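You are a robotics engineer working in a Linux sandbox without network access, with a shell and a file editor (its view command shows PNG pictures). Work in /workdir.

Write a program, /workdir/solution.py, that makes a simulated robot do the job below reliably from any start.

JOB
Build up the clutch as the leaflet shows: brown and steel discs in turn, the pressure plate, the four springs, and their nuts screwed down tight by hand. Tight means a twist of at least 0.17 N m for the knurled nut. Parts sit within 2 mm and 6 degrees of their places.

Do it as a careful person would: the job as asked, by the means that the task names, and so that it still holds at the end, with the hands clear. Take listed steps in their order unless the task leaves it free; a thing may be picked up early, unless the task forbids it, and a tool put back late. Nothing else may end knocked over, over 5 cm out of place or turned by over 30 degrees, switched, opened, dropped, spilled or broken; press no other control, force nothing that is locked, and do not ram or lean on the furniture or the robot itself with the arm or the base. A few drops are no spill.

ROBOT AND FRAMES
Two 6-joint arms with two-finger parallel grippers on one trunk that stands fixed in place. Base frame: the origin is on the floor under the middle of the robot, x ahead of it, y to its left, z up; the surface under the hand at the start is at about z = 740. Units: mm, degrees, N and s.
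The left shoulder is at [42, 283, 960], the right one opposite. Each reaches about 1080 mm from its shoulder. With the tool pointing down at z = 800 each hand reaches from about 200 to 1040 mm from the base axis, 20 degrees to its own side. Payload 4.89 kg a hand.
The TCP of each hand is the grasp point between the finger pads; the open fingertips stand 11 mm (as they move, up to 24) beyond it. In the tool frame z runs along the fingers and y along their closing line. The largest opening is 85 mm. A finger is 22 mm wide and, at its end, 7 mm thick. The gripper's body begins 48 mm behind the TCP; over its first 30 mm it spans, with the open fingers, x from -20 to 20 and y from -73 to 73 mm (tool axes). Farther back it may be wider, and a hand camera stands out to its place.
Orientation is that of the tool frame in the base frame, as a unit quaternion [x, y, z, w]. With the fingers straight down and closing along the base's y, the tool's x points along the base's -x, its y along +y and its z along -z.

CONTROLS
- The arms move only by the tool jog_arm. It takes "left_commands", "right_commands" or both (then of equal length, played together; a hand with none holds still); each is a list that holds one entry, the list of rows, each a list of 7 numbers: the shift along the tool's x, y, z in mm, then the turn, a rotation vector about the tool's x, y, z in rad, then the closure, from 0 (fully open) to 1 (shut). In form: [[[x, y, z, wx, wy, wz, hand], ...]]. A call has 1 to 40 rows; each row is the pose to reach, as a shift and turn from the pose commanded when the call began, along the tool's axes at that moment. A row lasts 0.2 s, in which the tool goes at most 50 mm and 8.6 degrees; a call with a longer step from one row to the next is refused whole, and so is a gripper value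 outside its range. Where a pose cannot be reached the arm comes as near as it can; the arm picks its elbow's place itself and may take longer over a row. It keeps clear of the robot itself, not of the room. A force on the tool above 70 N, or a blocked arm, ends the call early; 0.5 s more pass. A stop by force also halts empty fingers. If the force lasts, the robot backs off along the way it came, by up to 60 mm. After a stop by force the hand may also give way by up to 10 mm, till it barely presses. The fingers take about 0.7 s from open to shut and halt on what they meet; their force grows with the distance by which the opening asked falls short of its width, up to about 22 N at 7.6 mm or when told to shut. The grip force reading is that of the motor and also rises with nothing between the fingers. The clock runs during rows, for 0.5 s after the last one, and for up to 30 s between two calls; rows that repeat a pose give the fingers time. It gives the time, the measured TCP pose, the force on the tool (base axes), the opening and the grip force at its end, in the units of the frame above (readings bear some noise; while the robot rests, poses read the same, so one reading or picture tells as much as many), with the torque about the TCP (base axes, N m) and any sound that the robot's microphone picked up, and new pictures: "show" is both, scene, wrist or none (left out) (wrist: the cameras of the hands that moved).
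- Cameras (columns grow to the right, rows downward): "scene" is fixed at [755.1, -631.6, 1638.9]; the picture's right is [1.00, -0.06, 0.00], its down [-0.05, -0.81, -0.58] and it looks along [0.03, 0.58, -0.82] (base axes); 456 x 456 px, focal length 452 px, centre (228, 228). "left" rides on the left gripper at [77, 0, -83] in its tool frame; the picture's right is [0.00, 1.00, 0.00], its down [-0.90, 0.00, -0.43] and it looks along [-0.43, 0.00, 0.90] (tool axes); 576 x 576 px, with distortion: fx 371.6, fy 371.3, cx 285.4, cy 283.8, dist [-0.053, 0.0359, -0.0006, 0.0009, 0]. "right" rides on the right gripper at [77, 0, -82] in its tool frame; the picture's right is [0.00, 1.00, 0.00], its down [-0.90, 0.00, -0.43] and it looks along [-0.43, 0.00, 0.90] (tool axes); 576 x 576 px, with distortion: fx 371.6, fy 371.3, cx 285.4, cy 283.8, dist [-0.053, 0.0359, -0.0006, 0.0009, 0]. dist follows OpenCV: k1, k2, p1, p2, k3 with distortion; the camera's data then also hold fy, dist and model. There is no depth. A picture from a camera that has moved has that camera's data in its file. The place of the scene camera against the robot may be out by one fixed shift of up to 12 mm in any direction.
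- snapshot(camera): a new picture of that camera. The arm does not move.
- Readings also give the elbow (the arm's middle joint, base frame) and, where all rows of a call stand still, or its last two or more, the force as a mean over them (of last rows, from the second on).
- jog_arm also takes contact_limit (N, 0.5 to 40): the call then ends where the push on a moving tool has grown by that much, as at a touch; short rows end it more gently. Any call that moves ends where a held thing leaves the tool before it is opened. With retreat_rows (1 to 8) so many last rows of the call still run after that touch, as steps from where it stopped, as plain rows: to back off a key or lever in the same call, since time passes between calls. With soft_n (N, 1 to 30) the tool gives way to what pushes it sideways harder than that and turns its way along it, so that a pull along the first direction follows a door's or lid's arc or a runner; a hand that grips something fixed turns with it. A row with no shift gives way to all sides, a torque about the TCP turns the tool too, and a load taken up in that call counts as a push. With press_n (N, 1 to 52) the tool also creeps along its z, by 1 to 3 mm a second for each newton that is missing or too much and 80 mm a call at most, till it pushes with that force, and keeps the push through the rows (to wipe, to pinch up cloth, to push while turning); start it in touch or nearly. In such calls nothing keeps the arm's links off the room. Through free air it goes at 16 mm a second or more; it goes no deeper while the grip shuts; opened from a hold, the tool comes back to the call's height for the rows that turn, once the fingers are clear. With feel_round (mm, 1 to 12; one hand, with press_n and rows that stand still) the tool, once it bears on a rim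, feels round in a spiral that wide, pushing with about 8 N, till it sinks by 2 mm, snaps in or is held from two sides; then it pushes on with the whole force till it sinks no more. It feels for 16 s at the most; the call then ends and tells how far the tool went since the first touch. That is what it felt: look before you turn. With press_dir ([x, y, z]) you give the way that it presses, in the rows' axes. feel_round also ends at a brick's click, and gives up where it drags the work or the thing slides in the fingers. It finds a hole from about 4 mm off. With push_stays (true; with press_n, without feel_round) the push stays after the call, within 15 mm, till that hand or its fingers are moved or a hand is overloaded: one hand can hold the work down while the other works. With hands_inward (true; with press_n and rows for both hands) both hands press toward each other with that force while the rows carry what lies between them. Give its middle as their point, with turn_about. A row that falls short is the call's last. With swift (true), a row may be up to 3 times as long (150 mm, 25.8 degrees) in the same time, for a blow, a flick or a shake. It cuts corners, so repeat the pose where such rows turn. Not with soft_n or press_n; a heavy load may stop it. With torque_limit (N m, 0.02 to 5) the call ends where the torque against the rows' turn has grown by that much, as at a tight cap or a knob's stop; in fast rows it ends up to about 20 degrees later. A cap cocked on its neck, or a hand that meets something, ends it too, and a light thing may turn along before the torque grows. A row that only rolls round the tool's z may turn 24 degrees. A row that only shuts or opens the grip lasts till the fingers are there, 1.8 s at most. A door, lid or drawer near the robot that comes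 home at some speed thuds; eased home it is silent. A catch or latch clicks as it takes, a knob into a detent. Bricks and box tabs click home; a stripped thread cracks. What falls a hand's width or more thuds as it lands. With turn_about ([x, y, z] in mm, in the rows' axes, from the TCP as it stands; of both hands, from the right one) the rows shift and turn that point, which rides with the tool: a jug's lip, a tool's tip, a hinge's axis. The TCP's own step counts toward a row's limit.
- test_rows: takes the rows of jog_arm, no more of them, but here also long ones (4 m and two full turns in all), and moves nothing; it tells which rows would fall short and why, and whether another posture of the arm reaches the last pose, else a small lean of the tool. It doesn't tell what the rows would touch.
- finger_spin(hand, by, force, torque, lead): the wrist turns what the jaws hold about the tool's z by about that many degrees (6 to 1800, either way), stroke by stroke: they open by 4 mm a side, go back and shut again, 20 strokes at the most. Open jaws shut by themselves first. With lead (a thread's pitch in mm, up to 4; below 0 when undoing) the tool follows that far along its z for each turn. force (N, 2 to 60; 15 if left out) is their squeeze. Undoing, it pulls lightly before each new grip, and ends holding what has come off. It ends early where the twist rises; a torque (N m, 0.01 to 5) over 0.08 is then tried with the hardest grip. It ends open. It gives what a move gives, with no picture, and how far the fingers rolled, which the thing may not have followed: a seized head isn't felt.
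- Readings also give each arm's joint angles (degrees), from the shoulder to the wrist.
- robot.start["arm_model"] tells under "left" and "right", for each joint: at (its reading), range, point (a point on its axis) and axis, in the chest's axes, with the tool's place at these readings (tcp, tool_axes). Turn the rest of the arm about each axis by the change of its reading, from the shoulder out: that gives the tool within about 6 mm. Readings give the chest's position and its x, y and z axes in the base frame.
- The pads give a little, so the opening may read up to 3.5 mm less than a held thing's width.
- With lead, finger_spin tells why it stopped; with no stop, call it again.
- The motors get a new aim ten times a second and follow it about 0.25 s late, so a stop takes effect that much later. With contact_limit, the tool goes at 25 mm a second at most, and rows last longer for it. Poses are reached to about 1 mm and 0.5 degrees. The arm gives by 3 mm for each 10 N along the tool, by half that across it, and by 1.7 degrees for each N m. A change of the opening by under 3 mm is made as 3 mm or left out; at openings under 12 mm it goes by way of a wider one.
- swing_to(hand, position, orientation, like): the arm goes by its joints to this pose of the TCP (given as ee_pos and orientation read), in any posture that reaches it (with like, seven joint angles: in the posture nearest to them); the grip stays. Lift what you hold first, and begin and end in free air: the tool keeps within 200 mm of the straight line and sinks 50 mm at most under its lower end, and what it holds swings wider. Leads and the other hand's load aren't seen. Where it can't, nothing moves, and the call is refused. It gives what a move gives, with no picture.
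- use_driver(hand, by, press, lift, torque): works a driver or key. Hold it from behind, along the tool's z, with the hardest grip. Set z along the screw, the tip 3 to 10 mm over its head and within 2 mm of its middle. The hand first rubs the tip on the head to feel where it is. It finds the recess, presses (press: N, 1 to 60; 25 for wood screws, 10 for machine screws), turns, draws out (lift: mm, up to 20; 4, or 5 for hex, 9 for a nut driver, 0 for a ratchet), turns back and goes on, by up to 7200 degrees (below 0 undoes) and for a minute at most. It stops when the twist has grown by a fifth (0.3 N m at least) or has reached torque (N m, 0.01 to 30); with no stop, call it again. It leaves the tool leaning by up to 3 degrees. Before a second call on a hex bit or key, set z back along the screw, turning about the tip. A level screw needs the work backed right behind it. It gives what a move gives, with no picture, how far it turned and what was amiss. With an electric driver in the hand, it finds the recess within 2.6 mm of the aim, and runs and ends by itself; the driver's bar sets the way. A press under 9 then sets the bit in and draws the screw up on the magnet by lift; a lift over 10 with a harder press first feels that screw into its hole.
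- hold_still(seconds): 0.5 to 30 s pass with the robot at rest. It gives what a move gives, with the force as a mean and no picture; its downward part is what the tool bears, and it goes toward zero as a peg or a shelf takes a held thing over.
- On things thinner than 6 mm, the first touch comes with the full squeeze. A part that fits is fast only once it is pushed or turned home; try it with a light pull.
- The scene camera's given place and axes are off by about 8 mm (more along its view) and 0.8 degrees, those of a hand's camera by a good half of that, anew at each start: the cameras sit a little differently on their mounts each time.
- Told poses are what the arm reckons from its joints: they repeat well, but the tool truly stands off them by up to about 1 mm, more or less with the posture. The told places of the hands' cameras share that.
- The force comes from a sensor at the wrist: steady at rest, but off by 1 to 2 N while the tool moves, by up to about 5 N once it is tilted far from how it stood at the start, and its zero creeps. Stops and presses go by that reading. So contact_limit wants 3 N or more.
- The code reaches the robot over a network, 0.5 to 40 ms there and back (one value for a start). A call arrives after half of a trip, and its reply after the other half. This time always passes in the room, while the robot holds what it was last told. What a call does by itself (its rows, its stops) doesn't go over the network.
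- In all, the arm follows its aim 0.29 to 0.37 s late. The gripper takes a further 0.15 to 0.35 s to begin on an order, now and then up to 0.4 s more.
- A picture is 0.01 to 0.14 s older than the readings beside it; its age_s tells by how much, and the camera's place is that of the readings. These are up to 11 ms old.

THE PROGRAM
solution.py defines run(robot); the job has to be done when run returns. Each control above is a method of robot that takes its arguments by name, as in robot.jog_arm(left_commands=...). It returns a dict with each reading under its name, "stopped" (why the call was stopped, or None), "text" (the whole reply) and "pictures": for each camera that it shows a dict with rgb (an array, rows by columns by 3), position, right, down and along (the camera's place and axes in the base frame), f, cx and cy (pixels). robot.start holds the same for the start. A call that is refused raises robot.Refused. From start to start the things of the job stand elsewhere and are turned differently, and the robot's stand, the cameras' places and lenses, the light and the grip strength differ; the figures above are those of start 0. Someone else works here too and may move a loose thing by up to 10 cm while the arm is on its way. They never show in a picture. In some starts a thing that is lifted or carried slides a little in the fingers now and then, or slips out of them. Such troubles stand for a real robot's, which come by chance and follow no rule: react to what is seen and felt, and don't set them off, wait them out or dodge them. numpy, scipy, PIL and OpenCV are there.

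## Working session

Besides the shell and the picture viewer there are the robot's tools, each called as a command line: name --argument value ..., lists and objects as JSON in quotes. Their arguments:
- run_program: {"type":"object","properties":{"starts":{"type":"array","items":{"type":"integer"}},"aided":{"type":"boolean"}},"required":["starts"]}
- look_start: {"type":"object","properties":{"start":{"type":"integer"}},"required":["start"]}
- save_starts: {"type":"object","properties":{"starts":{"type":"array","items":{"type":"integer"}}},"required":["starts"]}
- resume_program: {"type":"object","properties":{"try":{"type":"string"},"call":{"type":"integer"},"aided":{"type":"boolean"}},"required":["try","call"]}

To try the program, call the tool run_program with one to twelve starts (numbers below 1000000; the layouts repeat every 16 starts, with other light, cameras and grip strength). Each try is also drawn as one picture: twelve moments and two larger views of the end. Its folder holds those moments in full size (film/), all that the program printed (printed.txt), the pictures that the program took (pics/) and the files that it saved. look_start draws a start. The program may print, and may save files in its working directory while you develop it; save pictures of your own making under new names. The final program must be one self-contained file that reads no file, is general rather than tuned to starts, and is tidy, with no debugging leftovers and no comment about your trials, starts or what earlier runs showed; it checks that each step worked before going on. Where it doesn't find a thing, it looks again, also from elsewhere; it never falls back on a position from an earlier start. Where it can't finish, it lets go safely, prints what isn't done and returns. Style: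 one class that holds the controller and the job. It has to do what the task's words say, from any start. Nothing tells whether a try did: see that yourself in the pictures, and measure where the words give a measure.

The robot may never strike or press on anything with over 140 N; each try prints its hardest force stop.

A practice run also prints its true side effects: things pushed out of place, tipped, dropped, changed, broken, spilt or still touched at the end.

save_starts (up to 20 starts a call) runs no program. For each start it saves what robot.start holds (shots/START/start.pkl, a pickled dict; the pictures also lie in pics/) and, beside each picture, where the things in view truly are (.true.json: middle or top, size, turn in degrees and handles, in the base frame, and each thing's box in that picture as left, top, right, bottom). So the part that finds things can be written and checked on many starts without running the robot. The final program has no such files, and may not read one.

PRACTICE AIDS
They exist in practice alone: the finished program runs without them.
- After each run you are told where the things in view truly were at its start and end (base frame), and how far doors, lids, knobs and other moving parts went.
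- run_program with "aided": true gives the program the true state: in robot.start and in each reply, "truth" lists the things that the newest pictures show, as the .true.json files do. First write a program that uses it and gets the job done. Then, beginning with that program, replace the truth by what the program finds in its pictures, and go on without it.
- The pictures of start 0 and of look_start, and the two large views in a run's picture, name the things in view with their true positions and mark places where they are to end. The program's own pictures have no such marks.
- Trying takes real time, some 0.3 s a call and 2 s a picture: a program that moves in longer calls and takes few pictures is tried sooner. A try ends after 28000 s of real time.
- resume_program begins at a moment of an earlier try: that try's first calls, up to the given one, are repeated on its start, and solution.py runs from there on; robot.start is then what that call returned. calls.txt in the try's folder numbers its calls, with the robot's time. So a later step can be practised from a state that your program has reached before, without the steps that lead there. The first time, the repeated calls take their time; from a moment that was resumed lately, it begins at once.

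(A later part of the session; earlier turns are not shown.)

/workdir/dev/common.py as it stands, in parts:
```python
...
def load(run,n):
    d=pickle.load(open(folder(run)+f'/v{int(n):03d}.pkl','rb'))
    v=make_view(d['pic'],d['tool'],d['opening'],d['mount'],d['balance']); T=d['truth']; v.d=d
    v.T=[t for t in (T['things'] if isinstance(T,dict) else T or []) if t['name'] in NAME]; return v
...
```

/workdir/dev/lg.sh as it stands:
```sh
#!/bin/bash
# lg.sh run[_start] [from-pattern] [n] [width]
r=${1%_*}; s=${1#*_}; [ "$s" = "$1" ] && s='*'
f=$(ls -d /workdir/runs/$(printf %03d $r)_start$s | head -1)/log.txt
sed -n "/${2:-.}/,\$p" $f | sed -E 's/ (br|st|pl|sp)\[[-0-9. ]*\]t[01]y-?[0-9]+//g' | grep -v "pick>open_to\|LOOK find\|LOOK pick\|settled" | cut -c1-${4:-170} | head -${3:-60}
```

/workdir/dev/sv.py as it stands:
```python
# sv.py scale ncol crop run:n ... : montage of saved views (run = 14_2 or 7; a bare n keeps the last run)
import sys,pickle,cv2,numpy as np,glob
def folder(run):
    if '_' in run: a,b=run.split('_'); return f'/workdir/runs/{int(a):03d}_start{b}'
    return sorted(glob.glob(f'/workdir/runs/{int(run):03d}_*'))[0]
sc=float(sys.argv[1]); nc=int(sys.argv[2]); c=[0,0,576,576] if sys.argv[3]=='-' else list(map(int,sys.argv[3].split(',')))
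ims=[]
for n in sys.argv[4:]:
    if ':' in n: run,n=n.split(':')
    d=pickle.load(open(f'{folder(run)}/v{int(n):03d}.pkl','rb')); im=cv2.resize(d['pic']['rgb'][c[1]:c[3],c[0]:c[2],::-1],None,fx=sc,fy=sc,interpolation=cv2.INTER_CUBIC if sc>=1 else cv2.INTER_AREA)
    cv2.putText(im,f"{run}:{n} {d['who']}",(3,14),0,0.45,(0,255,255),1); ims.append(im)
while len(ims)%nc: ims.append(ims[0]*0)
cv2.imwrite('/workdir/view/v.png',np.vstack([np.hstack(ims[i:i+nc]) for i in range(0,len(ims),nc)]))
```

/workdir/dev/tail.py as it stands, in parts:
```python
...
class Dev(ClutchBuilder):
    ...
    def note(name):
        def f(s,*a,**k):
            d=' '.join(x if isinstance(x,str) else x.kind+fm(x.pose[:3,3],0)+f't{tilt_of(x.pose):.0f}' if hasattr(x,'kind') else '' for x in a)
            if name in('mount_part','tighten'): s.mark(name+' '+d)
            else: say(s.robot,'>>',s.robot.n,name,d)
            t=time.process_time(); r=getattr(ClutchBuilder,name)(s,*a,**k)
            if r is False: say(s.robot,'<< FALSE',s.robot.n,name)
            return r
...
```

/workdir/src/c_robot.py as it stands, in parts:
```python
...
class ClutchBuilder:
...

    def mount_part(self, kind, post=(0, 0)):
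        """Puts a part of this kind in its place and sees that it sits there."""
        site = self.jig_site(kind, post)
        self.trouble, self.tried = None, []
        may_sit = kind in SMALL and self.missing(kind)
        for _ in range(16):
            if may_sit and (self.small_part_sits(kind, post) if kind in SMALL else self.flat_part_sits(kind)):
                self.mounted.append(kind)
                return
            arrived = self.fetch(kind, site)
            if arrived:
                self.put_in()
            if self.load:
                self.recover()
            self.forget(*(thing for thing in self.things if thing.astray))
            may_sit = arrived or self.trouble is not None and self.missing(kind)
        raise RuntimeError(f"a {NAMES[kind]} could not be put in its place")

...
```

run_program --starts '[0,4,6,7,9,10,12,13]' --aided true

```text
start 0: the program ran to its end; ended at 1023 s after 546 calls; force stops 0; side effects: clutch coil on the floor; picture: runs/018_start0/film.png
truly, at the start (base frame, mm): lined friction disc middle [680.0, 290.0, 753.0], turned -82.0 degrees; plain steel disc middle [704.0, 505.0, 753.0], turned -73.0 degrees; lined friction disc middle [923.0, -96.0, 749.0], turned -102.0 degrees; plain steel disc middle [886.0, 297.0, 753.0], turned -86.0 degrees; lined friction disc middle [886.0, 475.0, 754.0], turned -73.0 degrees; pressure plate middle [952.0, -358.0, 755.0], turned 15.0 degrees; coil spring middle [742.0, -59.0, 754.0], turned -112.0 degrees; coil spring middle [697.0, -55.0, 754.0], turned -37.0 degrees; coil spring middle [798.0, -108.0, 754.0], turned 113.0 degrees; coil spring middle [860.0, -238.0, 754.0], turned -132.0 degrees; knurled nut middle [729.0, 17.0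, 746.0], turned 118.0 degrees; knurled nut middle [605.0, -85.0, 746.0], turned 155.0 degrees; knurled nut middle [769.0, -159.0, 746.0], turned 31.0 degrees; knurled nut middle [711.0, -302.0, 746.0], turned -149.0 degrees
truly, at the end (base frame, mm): lined friction disc middle [830.0, 100.0, 793.0], turned -120.0 degrees; lined friction disc middle [830.0, 99.0, 798.0], turned -30.0 degrees; lined friction disc middle [830.0, 99.0, 788.0], turned -30.0 degrees; pressure plate middle [830.0, 100.0, 815.0], turned 180.0 degrees; coil spring middle [855.0, 75.0, 824.0], turned -110.0 degrees; coil spring middle [855.0, 124.0, 824.0], turned 130.0 degrees; coil spring middle [805.0, 75.0, 824.0], turned -72.0 degrees; knurled nut middle [727.0, 17.0, 746.0], turned 118.0 degrees; knurled nut middle [605.0, -85.0, 746.0], turned 155.0 degrees; knurled nut middle [769.0, -159.0, 746.0], turned 31.0 degrees; knurled nut middle [711.0, -302.0, 746.0], turned -149.0 degrees
Stopped: no spring was found. Not done: set spring 4, start nut 1, tighten nut 1, start nut 2, tighten nut 2, start nut 3, tighten nut 3, start nut 4, tighten nut 4.

start 4: the program ran to its end; ended at 993 s after 507 calls; force stops 0; side effects: none; picture: runs/018_start4/film.png
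truly, at the start (base frame, mm): lined friction disc middle [758.0, 347.0, 754.0], turned -82.0 degrees; plain steel disc middle [758.0, 530.0, 753.0], turned -70.0 degrees; lined friction disc middle [942.0, -52.0, 754.0], turned -104.0 degrees; plain steel disc middle [936.0, 347.0, 753.0], turned -86.0 degrees; lined friction disc middle [936.0, 525.0, 754.0], turned -73.0 degrees; pressure plate middle [969.0, -337.0, 755.0], turned -175.0 degrees; coil spring middle [799.0, 15.0, 754.0], turned -173.0 degrees; coil spring middle [779.0, -91.0, 754.0], turned -36.0 degrees; coil spring middle [740.0, -208.0, 754.0], turned -166.0 degrees; coil spring middle [778.0, -309.0, 754.0], turned -163.0 degrees; knurled nut middle [718.0, 143.0, 746.0], turned 119.0 degrees; knurled nut middle [755.0, -17.0, 746.0], turned -66.0 degrees; knurled nut middle [809.0, -191.0, 746.0], turned 76.0 degrees; knurled nut middle [734.0, -150.0, 746.0], turned -29.0 degrees
truly, at the end (base frame, mm): lined friction disc middle [880.0, 150.0, 793.0], turned -150.0 degrees; lined friction disc middle [880.0, 149.0, 798.0], turned -150.0 degrees; lined friction disc middle [880.0, 150.0, 788.0], turned -30.0 degrees; pressure plate middle [880.0, 150.0, 815.0], turned -90.0 degrees; coil spring middle [905.0, 125.0, 824.0], turned 153.0 degrees; coil spring middle [882.0, 126.0, 824.0], turned -33.0 degrees; coil spring middle [905.0, 175.0, 824.0], turned -146.0 degrees; coil spring middle [856.0, 125.0, 824.0], turned -106.0 degrees; knurled nut middle [721.0, 152.0, 746.0], turned 102.0 degrees; knurled nut middle [755.0, -17.0, 746.0], turned -66.0 degrees; knurled nut middle [809.0, -191.0, 746.0], turned 76.0 degrees; knurled nut middle [734.0, -150.0, 746.0], turned -29.0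 degrees
Stopped: no spring was found. Not done: set spring 4, start nut 1, tighten nut 1, start nut 2, tighten nut 2, start nut 3, tighten nut 3, start nut 4, tighten nut 4.

start 6: the program ran to its end; ended at 1064 s after 594 calls; force stops 0; side effects: none; picture: runs/018_start6/film.png
truly, at the start (base frame, mm): lined friction disc middle [708.0, 297.0, 754.0], turned -82.0 degrees; plain steel disc middle [708.0, 475.0, 753.0], turned -70.0 degrees; lined friction disc middle [886.0, -97.0, 754.0], turned -101.0 degrees; plain steel disc middle [886.0, 297.0, 753.0], turned -86.0 degrees; lined friction disc middle [886.0, 475.0, 754.0], turned -73.0 degrees; pressure plate middle [920.0, -287.0, 755.0], turned 99.0 degrees; coil spring middle [657.0, 22.0, 754.0], turned -96.0 degrees; coil spring middle [768.0, -63.0, 754.0], turned -14.0 degrees; coil spring middle [648.0, -100.0, 754.0], turned 68.0 degrees; coil spring middle [748.0, -248.0, 754.0], turned 173.0 degrees; knurled nut middle [722.0, -36.0, 746.0], turned 165.0 degrees; knurled nut middle [660.0, -32.0, 746.0], turned 159.0 degrees; knurled nut middle [796.0, -229.0, 746.0], turned 46.0 degrees; knurled nut middle [795.0, -371.0, 746.0], turned 22.0 degrees
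truly, at the end (base frame, mm): lined friction disc middle [830.0, 99.0, 793.0], turned -60.0 degrees; lined friction disc middle [830.0, 100.0, 798.0], turned -150.0 degrees; lined friction disc middle [830.0, 99.0, 788.0], turned -120.0 degrees; pressure plate middle [831.0, 100.0, 815.0], turned -180.0 degrees; coil spring middle [855.0, 124.0, 824.0], turned -94.0 degrees; coil spring middle [862.0, 105.0, 820.0], turned -78.0 degrees; coil spring middle [854.0, 75.0, 824.0], turned 176.0 degrees; coil spring middle [805.0, 75.0, 824.0], turned -55.0 degrees; knurled nut middle [722.0, -36.0, 746.0], turned 165.0 degrees; knurled nut middle [659.0, -33.0, 746.0], turned 159.0 degrees; knurled nut middle [796.0, -229.0, 746.0], turned 46.0 degrees; knurled nut middle [795.0, -371.0, 746.0], turned 22.0 degrees
Stopped: no spring was found. Not done: set spring 4, start nut 1, tighten nut 1, start nut 2, tighten nut 2, start nut 3, tighten nut 3, start nut 4, tighten nut 4.

start 7: the program ran to its end; ended at 1208 s after 578 calls; force stops 1, the hardest at 70 N; side effects: none; picture: runs/018_start7/film.png
truly, at the start (base frame, mm): lined friction disc middle [758.0, 297.0, 754.0], turned -82.0 degrees; plain steel disc middle [758.0, 475.0, 753.0], turned -70.0 degrees; lined friction disc middle [936.0, -97.0, 754.0], turned -101.0 degrees; plain steel disc middle [936.0, 297.0, 753.0], turned -86.0 degrees; lined friction disc middle [936.0, 475.0, 754.0], turned -73.0 degrees; pressure plate middle [906.0, -362.0, 755.0], turned -80.0 degrees; coil spring middle [815.0, -5.0, 754.0], turned -103.0 degrees; coil spring middle [686.0, -78.0, 754.0], turned 125.0 degrees; coil spring middle [885.0, -257.0, 754.0], turned 169.0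 degrees; coil spring middle [682.0, -290.0, 754.0], turned -178.0 degrees; knurled nut middle [780.0, 76.0, 746.0], turned -89.0 degrees; knurled nut middle [662.0, -7.0, 746.0], turned -139.0 degrees; knurled nut middle [767.0, -150.0, 746.0], turned -81.0 degrees; knurled nut middle [755.0, -247.0, 746.0], turned -6.0 degrees
truly, at the end (base frame, mm): lined friction disc middle [880.0, 100.0, 798.0], turned 150.0 degrees; pressure plate middle [880.0, 100.0, 815.0], turned 0.0 degrees; coil spring middle [904.0, 125.0, 824.0], turned -21.0 degrees; coil spring middle [885.0, -257.0, 754.0], turned 169.0 degrees; coil spring middle [845.0, -118.0, 750.0], turned -180.0 degrees; knurled nut middle [662.0, -7.0, 746.0], turned -139.0 degrees; knurled nut middle [767.0, -150.0, 746.0], turned -81.0 degrees; knurled nut middle [755.0, -247.0, 746.0], turned -6.0 degrees
Stopped: a spring could not be put in its place. Not done: set spring 3, set spring 4, start nut 1, tighten nut 1, start nut 2, tighten nut 2, start nut 3, tighten nut 3, start nut 4, tighten nut 4.

start 9: the program ran to its end; ended at 1070 s after 534 calls; force stops 0; side effects: none; picture: runs/018_start9/film.png
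truly, at the start (base frame, mm): lined friction disc middle [758.0, 297.0, 754.0], turned -82.0 degrees; plain steel disc middle [758.0, 475.0, 753.0], turned -70.0 degrees; lined friction disc middle [965.0, -94.0, 753.0], turned -99.0 degrees; plain steel disc middle [936.0, 297.0, 753.0], turned -86.0 degrees; lined friction disc middle [945.0, 477.0, 754.0], turned -75.0 degrees; pressure plate middle [989.0, -299.0, 755.0], turned -60.0 degrees; coil spring middle [802.0, 5.0, 754.0], turned 121.0 degrees; coil spring middle [821.0, -139.0, 754.0], turned -81.0 degrees; coil spring middle [781.0, -96.0, 754.0], turned 42.0 degrees; coil spring middle [773.0, -173.0, 754.0], turned 102.0 degrees; knurled nut middle [676.0, 9.0, 746.0], turned 80.0 degrees; knurled nut middle [733.0, -186.0, 746.0], turned -8.0 degrees; knurled nut middle [736.0, -276.0, 746.0], turned 52.0 degrees; knurled nut middle [663.0, -321.0, 746.0], turned 54.0 degrees
truly, at the end (base frame, mm): lined friction disc middle [880.0, 100.0, 793.0], turned -60.0 degrees; lined friction disc middle [880.0, 100.0, 798.0], turned -60.0 degrees; lined friction disc middle [880.0, 99.0, 788.0], turned 180.0 degrees; pressure plate middle [880.0, 99.0, 815.0], turned 0.0 degrees; coil spring middle [904.0, 125.0, 824.0], turned 46.0 degrees; coil spring middle [855.0, 75.0, 824.0], turned -26.0 degrees; coil spring middle [904.0, 74.0, 824.0], turned 24.0 degrees; coil spring middle [878.0, 65.0, 824.0], turned 108.0 degrees; knurled nut middle [676.0, 9.0, 746.0], turned 80.0 degrees; knurled nut middle [733.0, -186.0, 746.0], turned -8.0 degrees; knurled nut middle [736.0, -276.0, 746.0], turned 52.0 degrees; knurled nut middle [663.0, -321.0, 746.0], turned 54.0 degrees
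Stopped: no spring was found. Not done: set spring 4, start nut 1, tighten nut 1, start nut 2, tighten nut 2, start nut 3, tighten nut 3, start nut 4, tighten nut 4.

start 10: the program ran to its end; ended at 1639 s after 660 calls; force stops 0; side effects: clutch knurled on the floor; picture: runs/018_start10/film.png
truly, at the start (base frame, mm): lined friction disc middle [758.0, 297.0, 754.0], turned -82.0 degrees; plain steel disc middle [729.0, 480.0, 752.0], turned -71.0 degrees; lined friction disc middle [936.0, -97.0, 754.0], turned -101.0 degrees; plain steel disc middle [936.0, 297.0, 753.0], turned -86.0 degrees; lined friction disc middle [936.0, 475.0, 754.0], turned -73.0 degrees; pressure plate middle [925.0, -405.0, 755.0], turned -38.0 degrees; coil spring middle [800.0, -59.0, 754.0], turned -108.0 degrees; coil spring middle [779.0, -113.0, 754.0], turned 14.0 degrees; coil spring middle [818.0, -174.0, 754.0], turned -25.0 degrees; coil spring middle [939.0, -232.0, 754.0], turned -12.0 degrees; knurled nut middle [723.0, 66.0, 746.0], turned -76.0 degrees; knurled nut middle [689.0, 17.0, 746.0], turned 104.0 degrees; knurled nut middle [704.0, -110.0, 746.0], turned -175.0 degrees; knurled nut middle [725.0, -263.0, 746.0], turned -70.0 degrees
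truly, at the end (base frame, mm): lined friction disc middle [880.0, 100.0, 793.0], turned -30.0 degrees; lined friction disc middle [880.0, 100.0, 798.0], turned -150.0 degrees; lined friction disc middle [880.0, 100.0, 788.0], turned 180.0 degrees; pressure plate middle [881.0, 99.0, 815.0], turned 0.0 degrees; coil spring middle [905.0, 75.0, 824.0], turned -110.0 degrees; coil spring middle [905.0, 125.0, 824.0], turned 6.0 degrees; coil spring middle [856.0, 76.0, 824.0], turned 57.0 degrees; coil spring middle [854.0, 125.0, 824.0], turned 47.0 degrees; knurled nut middle [883.0, 121.0, 822.0], turned 9.0 degrees; knurled nut middle [905.0, 124.0, 844.0], turned 133.0 degrees; knurled nut middle [905.0, 75.0, 844.0], turned -135.0 degrees
Stopped: a nut could not be put in its place. Not done: start nut 3, tighten nut 3, start nut 4, tighten nut 4.

start 12: the program ran to its end; ended at 1088 s after 578 calls; force stops 0; side effects: none; picture: runs/018_start12/film.png
truly, at the start (base frame, mm): lined friction disc middle [708.0, 247.0, 754.0], turned -82.0 degrees; plain steel disc middle [700.0, 428.0, 753.0], turned -71.0 degrees; lined friction disc middle [886.0, -147.0, 754.0], turned -101.0 degrees; plain steel disc middle [886.0, 247.0, 753.0], turned -86.0 degrees; lined friction disc middle [886.0, 425.0, 754.0], turned -73.0 degrees; pressure plate middle [880.0, -388.0, 755.0], turned -149.0 degrees; coil spring middle [647.0, -21.0, 754.0], turned -73.0 degrees; coil spring middle [770.0, -163.0, 754.0], turned 159.0 degrees; coil spring middle [686.0, -142.0, 754.0], turned -5.0 degrees; coil spring middle [763.0, -337.0, 754.0], turned 85.0 degrees; knurled nut middle [694.0, -1.0, 746.0], turned -103.0 degrees; knurled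 nut middle [679.0, -212.0, 746.0], turned -86.0 degrees; knurled nut middle [718.0, -326.0, 746.0], turned 97.0 degrees; knurled nut middle [641.0, -312.0, 746.0], turned 108.0 degrees
truly, at the end (base frame, mm): lined friction disc middle [830.0, 49.0, 793.0], turned -60.0 degrees; lined friction disc middle [830.0, 50.0, 798.0], turned -150.0 degrees; lined friction disc middle [830.0, 50.0, 788.0], turned 30.0 degrees; pressure plate middle [830.0, 50.0, 815.0], turned -90.0 degrees; coil spring middle [835.0, 82.0, 820.0], turned 1.0 degrees; coil spring middle [854.0, 26.0, 824.0], turned -116.0 degrees; coil spring middle [855.0, 74.0, 824.0], turned 109.0 degrees; coil spring middle [716.0, -6.0, 750.0], turned -3.0 degrees; knurled nut middle [694.0, -1.0, 746.0], turned -103.0 degrees; knurled nut middle [679.0, -212.0, 746.0], turned -86.0 degrees; knurled nut middle [718.0, -326.0, 746.0], turned 97.0 degrees; knurled nut middle [641.0, -312.0, 746.0], turned 108.0 degrees
Stopped: a spring could not be put in its place. Not done: set spring 3, set spring 4, start nut 1, tighten nut 1, start nut 2, tighten nut 2, start nut 3, tighten nut 3, start nut 4, tighten nut 4.

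start 13: the program ran to its end; ended at 1215 s after 619 calls; force stops 0; side effects: none; picture: runs/018_start13/film.png
truly, at the start (base frame, mm): lined friction disc middle [758.0, 247.0, 754.0], turned -82.0 degrees; plain steel disc middle [758.0, 425.0, 753.0], turned -70.0 degrees; lined friction disc middle [936.0, -147.0, 754.0], turned -101.0 degrees; plain steel disc middle [936.0, 247.0, 753.0], turned -86.0 degrees; lined friction disc middle [1011.0, 425.0, 749.0], turned -73.0 degrees; pressure plate middle [968.0, -324.0, 755.0], turned -73.0 degrees; coil spring middle [684.0, 41.0, 754.0], turned -42.0 degrees; coil spring middle [727.0, -176.0, 754.0], turned 6.0 degrees; coil spring middle [823.0, -115.0, 754.0], turned 81.0 degrees; coil spring middle [819.0, -248.0, 754.0], turned -104.0 degrees; knurled nut middle [759.0, -58.0, 746.0], turned -26.0 degrees; knurled nut middle [709.0, -50.0, 746.0], turned -94.0 degrees; knurled nut middle [680.0, -210.0, 746.0], turned -158.0 degrees; knurled nut middle [817.0, -331.0, 746.0], turned 93.0 degrees
truly, at the end (base frame, mm): lined friction disc middle [880.0, 49.0, 788.0], turned -180.0 degrees; lined friction disc middle [880.0, 49.0, 798.0], turned -150.0 degrees; lined friction disc middle [880.0, 49.0, 793.0], turned 150.0 degrees; pressure plate middle [880.0, 49.0, 815.0], turned 0.0 degrees; coil spring middle [904.0, 25.0, 824.0], turned -48.0 degrees; coil spring middle [910.0, 54.0, 820.0], turned 102.0 degrees; coil spring middle [905.0, 74.0, 824.0], turned 56.0 degrees; coil spring middle [855.0, 24.0, 824.0], turned -11.0 degrees; knurled nut middle [759.0, -58.0, 746.0], turned -26.0 degrees; knurled nut middle [709.0, -50.0, 746.0], turned -94.0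 degrees; knurled nut middle [680.0, -210.0, 746.0], turned -158.0 degrees; knurled nut middle [817.0, -331.0, 746.0], turned 93.0 degrees
Stopped: no spring was found. Not done: set spring 4, start nut 1, tighten nut 1, start nut 2, tighten nut 2, start nut 3, tighten nut 3, start nut 4, tighten nut 4.
```

```bash
cd /workdir; for s in 0 4 6 7 9 10 12 13; do echo "== $s"; sed -n '/mount_part spring/,$p' runs/018_start$s/log.txt | grep "DROP\|MARK\|>> .* \(pick\|relay\|survey\)\|post \|FALSE.*pick" | sed -E 's/^>> //; s/== MARK //; s/mount_part //; s/   post /p:/; s/!! //; s/<< FALSE/X/; s/pick left /L /; s/pick right /R /; s/spring/s/g' | tr '\n' ';' | cut -c1-1300; echo; done
```

```text
== 0
308 s ;308 L s[742 -59 740]t0 ;DROP s 103 h 127;p:s None;p:s None;329 L s[744 -155 740]t0 ;p:s 70.1;351 s ;p:s None;p:s None;355 L s[666 -66 740]t0 ;DROP s 118 h 127;p:s None;p:s None;376 relay s[624 -204 750]t90 ;376 R s[624 -204 750]t90 ;p:s None;p:s None;397 L s[595 -3 767]t0 ;p:s 70.5;422 s ;p:s None;p:s None;426 relay s[862 -238 740]t0 ;426 R s[862 -238 740]t0 ;441 L s[600 40 740]t0 ;DROP s 89 h 127;p:s None;p:s None;463 relay s[708 71 750]t90 ;463 L s[708 71 750]t90 ;p:s None;p:s None;480 L s[605 -3 741]t0 ;p:s 71.1;500 s ;p:s None;p:s None;504 survey  ;515 survey  ;525 survey  ;535 survey  ;546 end;

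== 4
319 s ;319 L s[799 14 740]t0 ;DROP s 96 h 128;338 L s[841 -53 740]t0 ;p:s 70.7;357 s ;357 L s[779 -91 740]t0 ;DROP s 54 h 128;p:s None;p:s None;377 L s[740 -208 740]t0 ;p:s 70.4;396 s ;p:s None;p:s None;400 relay s[778 -309 740]t0 ;400 R s[778 -309 740]t0 ;416 L s[648 -24 740]t0 ;DROP s 84 h 126;p:s None;p:s None;437 L s[683 76 740]t0 ;p:s 71.2;461 s ;p:s None;p:s None;465 survey  ;476 survey  ;486 survey  ;496 survey  ;507 end;

== 6
242 s ;242 L s[649 -101 741]t0 ;DROP s 42 h 128;p:s None;261 L s[824 49 811]t0 ;p:s 70.7;280 s ;280 L s[769 -63 741]t0 ;DROP s 25 h 127;p:s None;299 relay s[849 102 821]t90 ;299 L s[658 22 741]t0 ;p:s 71.0;321 s ;p:s None;p:s None;325 L s[750 -249 741]t0 ;DROP s 42 h 129;p:s None;p:s None;345 relay s[664 236 751]t90 ;345 L s[664 236 751]t90 ;X 353 pick;p:s None;p:s None;358 relay s[664 237 751]t90 ;358 L s[664 237 751]t90 ;X 367 pick;p:s None;p:s None;372 relay s[664 236 751]t90 ;372 L s[664 236 751]t90 ;X 380 pick;p:s None;p:s None;385 relay s[664 236 751]t90 ;385 L s[664 236 751]t90 ;X 394 pick;p:s None;p:s None;399 relay s[664 236 751]t90 ;399 L s[664 236 751]t90 ;X 407 pick;p:s None;p:s None;412 relay s[664 237 751]t90 ;412 L s[664 237 751]t90 ;X 422 pick;p:s None;p:s None;427 relay s[664 237 751]t90 ;427 L s[664 237 751]t90 ;X 435 pick;p:s None;p:s None;440 relay s[664 237 751]t90 ;440 L s[664 237 751]t90 ;X 449 pick;p:s None;p:s None;454 relay s[664 237 751]t90 ;454 L s[664 237 751]t90 ;X 462 pick;p:s None;p:s None;467 relay s[664 236 751]t90 ;467 L s[664 236 751]t90 ;X 474 pick;p:s None;p:s None;479 relay s[664 237 751]t90 ;479 L s[664 237 751]t90 ;p:s None;p:s None;496 L s[588 7 755]t0 ;X 498 pick;p:s None;p:s None;502 relay s[614 -5 751]t90 ;502 L s[614 -5 751]t90 ;p:s N

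== 7
314 s ;314 L s[686 -78 740]t0 ;DROP s 54 h 127;p:s None;333 L s[860 46 810]t0 ;p:s 69.9;357 s ;357 L s[682 -290 740]t0 ;DROP s 129 h 126;373 L s[815 -5 740]t0 ;p:s 69.4;394 s ;394 relay s[845 -132 750]t90 ;394 R s[845 -132 750]t90 ;X 404 pick;404 relay s[846 -132 750]t90 ;404 L s[846 -132 750]t90 ;X 416 pick;416 relay s[845 -131 750]t90 ;416 R s[845 -131 750]t90 ;X 426 pick;426 relay s[846 -132 750]t90 ;426 L s[846 -132 750]t90 ;X 439 pick;439 relay s[845 -131 750]t90 ;439 R s[845 -131 750]t90 ;X 449 pick;449 relay s[846 -132 750]t90 ;449 L s[846 -132 750]t90 ;X 462 pick;462 relay s[846 -131 750]t90 ;462 R s[846 -131 750]t90 ;X 472 pick;472 relay s[846 -132 750]t90 ;472 L s[846 -132 750]t90 ;X 485 pick;485 relay s[846 -131 750]t90 ;485 R s[846 -131 750]t90 ;X 495 pick;495 relay s[846 -132 750]t90 ;495 L s[846 -132 750]t90 ;X 508 pick;508 relay s[846 -132 750]t90 ;508 R s[846 -132 750]t90 ;X 518 pick;518 relay s[846 -131 750]t90 ;518 L s[846 -131 750]t90 ;X 531 pick;531 relay s[846 -132 750]t90 ;531 R s[846 -132 750]t90 ;X 541 pick;541 relay s[846 -131 750]t90 ;541 L s[846 -131 750]t90 ;X 554 pick;554 relay s[846 -132 750]t90 ;554 R s[846 -132 750]t90 ;X 564 pick;564 relay s[846 -132 750]t90 ;564 L s[846 -132 750]t90 ;X 577 pick;578 end;

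== 9
347 s ;347 L s[780 -96 739]t0 ;DROP s 20 h 127;p:s None;367 L s[893 59 809]t0 ;p:s 69.7;385 s ;385 L s[773 -173 739]t0 ;DROP s 66 h 127;p:s None;p:s None;406 L s[802 4 739]t0 ;p:s 69.3;425 s ;p:s None;p:s None;429 L s[820 -139 739]t0 ;DROP s 71 h 128;p:s None;p:s None;453 relay s[825 -176 749]t90 ;453 L s[825 -176 749]t90 ;p:s None;p:s None;470 L s[653 71 740]t0 ;p:s 70.0;489 s ;p:s None;p:s None;493 survey  ;503 survey  ;513 survey  ;523 survey  ;534 end;

== 10
284 s ;284 L s[779 -113 740]t0 ;DROP s 9 h 127;p:s None;306 relay s[881 34 820]t90 ;306 R s[881 34 820]t90 ;318 L s[800 -60 740]t0 ;p:s 70.6;341 s ;341 L s[643 -41 767]t0 ;DROP s 91 h 128;p:s None;360 L s[828 77 810]t0 ;p:s 70.0;379 s ;379 L s[818 -174 740]t0 ;DROP s 13 h 128;p:s None;397 L s[857 41 810]t0 ;p:s 69.4;418 s ;418 relay s[939 -233 740]t0 ;418 R s[939 -233 740]t0 ;435 L s[640 -32 740]t0 ;DROP s 58 h 127;452 relay s[625 70 750]t90 ;452 L s[625 70 750]t90 ;464 L s[653 -43 741]t0 ;p:s 70.4;489 nut ;489 L nut[704 -109 740]t0 ;DROP nut 68 h 127;505 L nut[812 -84 740]t0 ;p:nut 102.5;532 tighten ;p:nut 102.8;p:nut 100.9;p:nut 99.1;p:nut 97.9;p:nut 98.5;549 nut ;549 L nut[723 66 740]t0 ;DROP nut 34 h 126;p:nut None;570 relay nut[885 115 822]t90 ;570 L nut[689 17 740]t0 ;p:nut 102.8;592 tighten ;p:nut 103.0;p:nut 100.9;p:nut 98.9;p:nut 98.5;p:nut 98.5;610 nut ;p:nut None;613 relay nut[885 115 822]t90 ;613 L nut[726 -263 740]t0 ;DROP nut 8 h 128;p:nut None;631 relay nut[885 115 822]t90 ;p:nut None;633 relay nut[885 115 822]t90 ;p:nut None;635 relay nut[884 115 822]t90 ;p:nut None;637 relay nut[885 115 822]t90 ;p:nut None;639 relay nut[885 115 822]t90 ;p:nut None;641 relay nut[885 115 822]t90 ;p:nut None;643 relay nut[885 115 822]t90 ;p:nut None;645 relay nut[885 115 822]t90 ;p:

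== 12
253 s ;253 L s[686 -142 740]t0 ;DROP s 108 h 127;269 relay s[761 -138 750]t90 ;269 L s[770 -164 740]t0 ;p:s 69.7;294 s ;294 L s[647 -21 740]t0 ;DROP s 34 h 126;p:s None;314 relay s[839 69 820]t90 ;314 relay s[761 -138 750]t90 ;314 R s[761 -138 750]t90 ;p:s None;331 relay s[840 69 820]t90 ;331 L s[595 -3 767]t0 ;p:s 70.5;355 s ;p:s None;p:s None;359 relay s[764 -338 740]t0 ;359 R s[764 -338 740]t0 ;373 L s[600 -32 740]t0 ;DROP s 41 h 127;p:s None;p:s None;394 relay s[714 -20 750]t90 ;p:s None;p:s None;398 survey  ;409 relay s[713 -21 750]t90 ;p:s None;p:s None;413 survey  ;423 relay s[714 -21 750]t90 ;p:s None;p:s None;427 survey  ;437 relay s[713 -21 750]t90 ;p:s None;p:s None;441 survey  ;451 relay s[714 -21 750]t90 ;p:s None;p:s None;455 survey  ;465 relay s[714 -21 750]t90 ;p:s None;p:s None;469 survey  ;479 relay s[715 -21 750]t90 ;p:s None;p:s None;483 survey  ;493 relay s[714 -21 750]t90 ;p:s None;p:s None;497 survey  ;507 relay s[715 -21 750]t90 ;p:s None;p:s None;511 survey  ;521 relay s[715 -20 750]t90 ;p:s None;p:s None;525 survey  ;535 relay s[714 -21 750]t90 ;p:s None;p:s None;539 survey  ;549 relay s[714 -21 750]t90 ;p:s None;p:s None;553 survey  ;563 relay s[714 -20 750]t90 ;p:s None;p:s None;567 survey  ;577 relay s[714 -21 750]t90 ;578 end;

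== 13
402 s ;402 L s[822 -116 740]t0 ;DROP s 65 h 127;421 relay s[875 -72 740]t0 ;421 R s[875 -72 740]t0 ;434 L s[683 41 740]t0 ;p:s 69.5;457 s ;457 L s[726 -176 740]t0 ;DROP s 22 h 127;p:s None;476 relay s[897 53 820]t90 ;476 L s[648 -15 740]t0 ;p:s 70.2;497 s ;p:s None;p:s None;501 relay s[818 -248 740]t0 ;501 R s[818 -248 740]t0 ;514 L s[640 24 740]t0 ;DROP s 6 h 127;p:s None;p:s None;536 relay s[848 34 820]t90 ;536 L s[848 34 820]t90 ;p:s None;p:s None;551 L s[645 -19 741]t0 ;p:s 70.4;573 s ;p:s None;p:s None;577 survey  ;588 survey  ;598 survey  ;608 survey  ;619 end;
```

```bash
cd /workdir; dev/lg.sh 18_7 "^>> 394 pick" 14 190; echo; dev/lg.sh 18_6 "^>> 345 pick" 6 190; echo; dev/lg.sh 18_6 "^>> 479 pick" 16 190; grep -n "hardest" runs/018_start7/log.txt | head -1 | cut -c1-250; ls runs/018_start7/v39* runs/018_start7/v40* runs/018_start6/v34*
```

```text
>> 394 pick right spring[845 -132 750]t90 
397 find_again>look_from>open_to r 3  t793 [825.6 -131.5 939.8] F [-0.2 -0.1 0.0] M [0.03 -0.06 0.03] op 84.8 0.1 
398 LOOK look_from r 
402 f>pick>move r 10 {'contact_limit': 5} t804 [845.0 -129.0 775.0] F [0.2 0.0 1.4] M [0.01 -0.01 0.19] op 36.0 0.0 stopped in row 9 (right hand): the force on the tool changed
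404 f>pick>move r 4  t806 [844.8 -130.1 809.7] F [-0.1 -0.8 1.0] M [-0.02 -0.01 0.12] op 36.0 0.1 
<< FALSE 404 pick
>> 404 relay spring[846 -132 750]t90 
>> 404 pick left spring[846 -132 750]t90 
407 LOOK look_from l 
414 f>pick>move l 11 {'contact_limit': 5} t830 [846.6 -103.4 800.5] F [1.2 -0.2 2.4] M [0.32 0.12 -0.15] op 35.6 0.1 stopped in row 3 (left hand): the force on the tool changed 
416 f>pick>move l 4  t833 [845.8 -104.8 836.3] F [2.1 -1.1 2.4] M [0.41 0.20 -0.25] op 35.6 0.1 
<< FALSE 416 pick
>> 416 relay spring[845 -131 750]t90 
>> 416 pick right spring[845 -131 750]t90 

>> 345 pick left spring[664 236 751]t90 
347 LOOK look_from l 
351 f>pick>move l 10 {'contact_limit': 5} t629 [666.0 236.7 770.1] F [1.6 -1.5 1.2] M [0.15 0.22 0.10] op 36.0 0.0 stopped in row 10 (left hand): the force on the tool changed
353 f>pick>move l 4  t632 [665.6 236.6 805.2] F [1.4 -2.1 -1.0] M [0.21 0.01 0.14] op 36.0 0.1 
<< FALSE 353 pick
>> 353 small_part_sits spring 

>> 479 pick left spring[664 237 751]t90 
481 LOOK look_from l 
485 f>pick>move l 10 {'contact_limit': 5} t862 [677.7 236.6 770.1] F [0.8 -0.4 0.4] M [0.04 0.13 -0.01] op 36.0 0.0 
487 f>pick>move l 5  t866 [677.9 236.5 814.9] F [0.2 -0.8 -0.5] M [0.09 0.05 -0.01] op 20.0 37.9 
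>> 487 put_down 
488 haul>haul>move l 16  t869 [600.3 -0.1 796.9] F [0.0 -1.2 0.1] M [0.15 0.02 0.00] op 20.0 37.7 
489 f>put_down>move l 19 {'contact_limit': 3} t874 [600.2 0.3 770.9] F [0.4 -1.1 -0.2] M [0.13 0.07 0.00] op 20.0 38.0 
490 put_down>let_go>open_to l 3  t876 [600.2 0.3 770.9] F [0.3 -1.0 0.1] M [0.11 0.07 -0.01] op 32.4 0.0 
491 put_down>let_go>move l 5  t877 [599.9 0.2 821.4] F [-0.1 -0.6 -0.5] M [0.07 0.01 -0.03] op 32.4 0.1 
>> 491 small_part_sits spring 
493 inspect>look_from>open_to l 3  t882 [811.6 109.0 901.0] F [0.0 -0.5 0.7] M [0.05 0.03 0.00] op 85.1 0.0 
494 LOOK look_from l sp[31.1 4.9 79.0]t90y12
   post spring None
496 LOOK look_from l sp[31.1 4.9 79.0]t90y12
   post spring None
<< FALSE 496 small_part_sits
524:454 pick>travel>move l 23  t929 [844.5 -104.2 805.8] F [1.2 -1.5 3.0] M [0.49 0.12 -0.17] op 36.0 0.0 stopped in row 23 (left hand): the force on the tool passed  stops so far: 1, the hardest at 70 N
runs/018_start6/v341.pkl
runs/018_start6/v343.pkl
runs/018_start6/v345.pkl
runs/018_start6/v347.pkl
runs/018_start6/v349.pkl
runs/018_start7/v394.pkl
runs/018_start7/v398.pkl
runs/018_start7/v400.pkl
runs/018_start7/v407.pkl
runs/018_start7/v409.pkl
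```

```bash
cd /workdir; ls runs/018_start12/v39* runs/018_start12/v31* runs/018_start10/v57* runs/018_start10/v56* runs/018_start9/v40* runs/018_start4/v37* runs/018_start13/v47* | xargs -n1 basename | tr '\n' ' '; python dev/sv.py 0.6 4 - 18_7:398 400 409 18_6:347 349 299 18_12:394 314 18_10:570 18_9:404 18_4:375 18_13:476
```

```text
v560.pkl v568.pkl v570.pkl v572.pkl v574.pkl v579.pkl v312.pkl v314.pkl v318.pkl v390.pkl v392.pkl v394.pkl v396.pkl v398.pkl v474.pkl v476.pkl v478.pkl v373.pkl v375.pkl v377.pkl v379.pkl v402.pkl v404.pkl v406.pkl v408.pkl 
```

View /workdir/view/v.png

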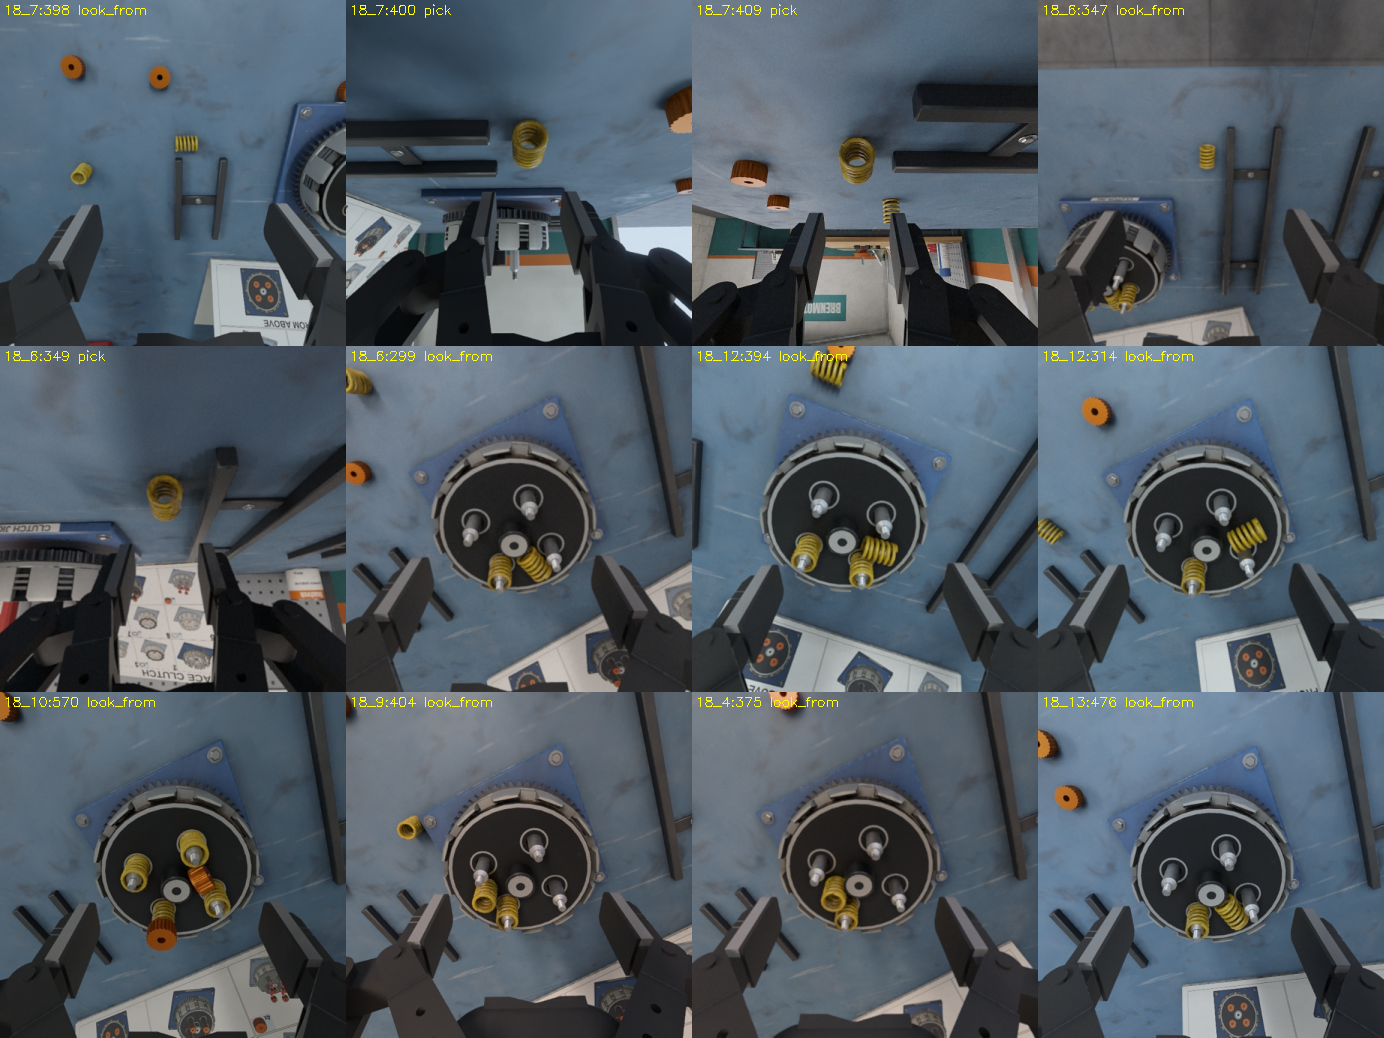

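```bash
cd /workdir; grep -n "^ *45[2-6]\b\|^ *41[0-5]\b" runs/018_start7/calls.txt | cut -c1-420; python - <<'E'
exec(open('/workdir/dev/common.py').read())
v=load('18_7',409); print(np.round(v.tool,2)); print(v.T)
E
ls runs/018_start7/film runs/018_start7/pics | head -30; sed -n 515,530p runs/018_start7/log.txt | cut -c1-200
```

```text
410:410 825.3 s jog_arm
411:411 826.5 s jog_arm
412:412 827.7 s jog_arm
413:413 828.9 s jog_arm
414:414 830.0 s jog_arm
415:415 831.3 s jog_arm
452:452 922.4 s jog_arm
453:453 922.4 s snapshot
454:454 929.1 s jog_arm
455:455 929.1 s snapshot
456:456 930.4 s jog_arm
[[-2.0000e-02  1.0000e+00  3.0000e-02  8.4488e+02]
 [ 7.2000e-01  3.0000e-02 -6.9000e-01 -1.0377e+02]
 [-7.0000e-01  1.0000e-02 -7.2000e-01  8.0328e+02]
 [ 0.0000e+00  0.0000e+00  0.0000e+00  1.0000e+00]]
[{'name': 'lined friction disc', 'centre': [880.0, 100.0, 793.0], 'size': [147.0, 147.0, 3.0], 'yaw': -30.0, 'tilt': 0, 'foot_top_z': [791.0, 795.0]}, {'name': 'plain steel disc', 'centre': [880.0, 100.0, 796.0], 'size': [134.0, 134.0, 2.0], 'yaw': -60.0, 'tilt': 0, 'foot_top_z': [795.0, 797.0]}, {'name': 'lined friction disc', 'centre': [880.0, 100.0, 798.0], 'size': [147.0, 147.0, 3.0], 'yaw': 150.0, 'tilt': 180, 'foot_top_z': [797.0, 800.0]}, {'name': 'plain steel disc', 'centre': [880.0, 100.0, 790.0], 'size': [134.0, 134.0, 2.0], 'yaw': -120.0, 'tilt': 0, 'foot_top_z': [789.0, 791.0]}, {'name': 'lined friction disc', 'centre': [880.0, 100.0, 788.0], 'size': [147.0, 147.0, 3.0], 'yaw': -150.0, 'tilt': 0, 'foot_top_z': [786.0, 789.0]}, {'name': 'pressure plate', 'centre': [880.0, 100.0, 815.0], 'size': [133.0, 133.0, 30.0], 'yaw': 0.0, 'tilt': 0, 'foot_top_z': [800.0, 830.0]}, {'name': 'coil spring', 'centre': [904.0, 125.0, 824.0], 'size': [20.0, 20.0, 28.0], 'yaw': -21.0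, 'tilt': 0, 'foot_top_z': [810.0, 838.0]}, {'name': 'coil spring', 'centre': [904.0, 75.0, 824.0], 'size': [20.0, 20.0, 28.0], 'yaw': 176.0, 'tilt': 0, 'foot_top_z': [810.0, 838.0]}, {'name': 'coil spring', 'centre': [885.0, -257.0, 754.0], 'size': [20.0, 20.0, 28.0], 'yaw': 169.0, 'tilt': 0, 'foot_top_z': [740.0, 768.0]}, {'name': 'coil spring', 'centre': [845.0, -118.0, 750.0], 'size': [20.0, 20.0, 28.0], 'yaw': -180.0, 'tilt': 90, 'foot_top_z': [736.0, 764.0]}, {'name': 'knurled nut', 'centre': [780.0, 76.0, 746.0], 'size': [24.0, 24.0, 13.0], 'yaw': -89.0, 'tilt': 0, 'foot_top_z': [740.0, 753.0]}, {'name': 'knurled nut', 'centre': [662.0, -7.0, 746.0], 'size': [24.0, 24.0, 13.0], 'yaw': -139.0, 'tilt': 0, 'foot_top_z': [740.0, 753.0]}, {'name': 'knurled nut', 'centre': [767.0, -150.0, 746.0], 'size': [24.0, 24.0, 13.0], 'yaw': -81.0, 'tilt': 0, 'foot_top_z': [740.0, 753.0]}, {'name': 'knurled nut', 'centre': [755.0, -247.0, 746.0], 'size': [24.0, 24.0, 13.0], 'yaw': -6.0, 'tilt': 0, 'foot_top_z': [740.0, 753.0]}]
runs/018_start7/film:
00_0s.png
01_41s.png
02_65s.png
03_127s.png
04_197s.png
05_247s.png
06_370s.png
07_489s.png
08_674s.png
09_930s.png
10_1036s.png
11_1208s.png

runs/018_start7/pics:
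000_left.json
000_left.png
000_right.json
000_right.png
000_scene.json
000_scene.png
004_right.json
004_right.png
006_right.json
006_right.png
010_left.json
010_left.png
013_left.json
013_left.png
015_left.json
   settled 1 [-0.10 -0.56 -0.24] 0.36
447 f>pick>move r 10 {'contact_limit': 5} t907 [845.5 -130.8 775.8] F [-1.3 -1.3 2.5] M [0.03 -0.02 0.15] op 36.0 0.2 stopped in row 9 (right hand): the force on the tool changed
448 f>pick>open_to r 3  t908 [845.5 -130.7 775.7] F [-0.8 -1.6 1.3] M [0.03 0.01 0.15] op 36.0 0.0 
449 f>pick>move r 4  t910 [845.3 -130.8 810.4] F [0.4 -1.2 0.3] M [0.10 0.01 0.14] op 36.0 0.1 
<< FALSE 449 pick
>> 449 relay spring[846 -132 750]t90 
>> 449 pick left spring[846 -132 750]t90 
452 find_again>look_from>open_to l 3  t922 [784.6 -101.9 940.7] F [-0.4 0.7 1.4] M [-0.10 -0.04 0.01] op 85.2 0.0 
453 LOOK look_from l 
454 pick>travel>move l 23  t929 [844.5 -104.2 805.8] F [1.2 -1.5 3.0] M [0.49 0.12 -0.17] op 36.0 0.0 stopped in row 23 (left hand): the force on the tool passed  stops so far: 1, the hardest at 70 N
455 LOOK pick l 
   settled 4 [-0.48 -0.25 3.05] 0.95
460 f>pick>move l 11 {'contact_limit': 5} t935 [846.9 -102.6 801.1] F [1.6 -0.8 2.5] M [0.35 0.16 -0.18] op 36.0 0.1 stopped in row 3 (left hand): the force on the tool changed  stops so far: 1, the h
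461 f>pick>open_to l 3  t936 [846.2 -103.5 802.5] F [0.8 -1.8 2.8] M [0.51 0.10 -0.13] op 36.0 0.1  stops so far: 1, the hardest at 70 N
462 f>pick>move l 4  t938 [846.2 -103.5 837.4] F [2.0 -0.9 2.0] M [0.35 0.19 -0.26] op 36.0 0.1  stops so far: 1, the hardest at 70 N
<< FALSE 462 pick
```

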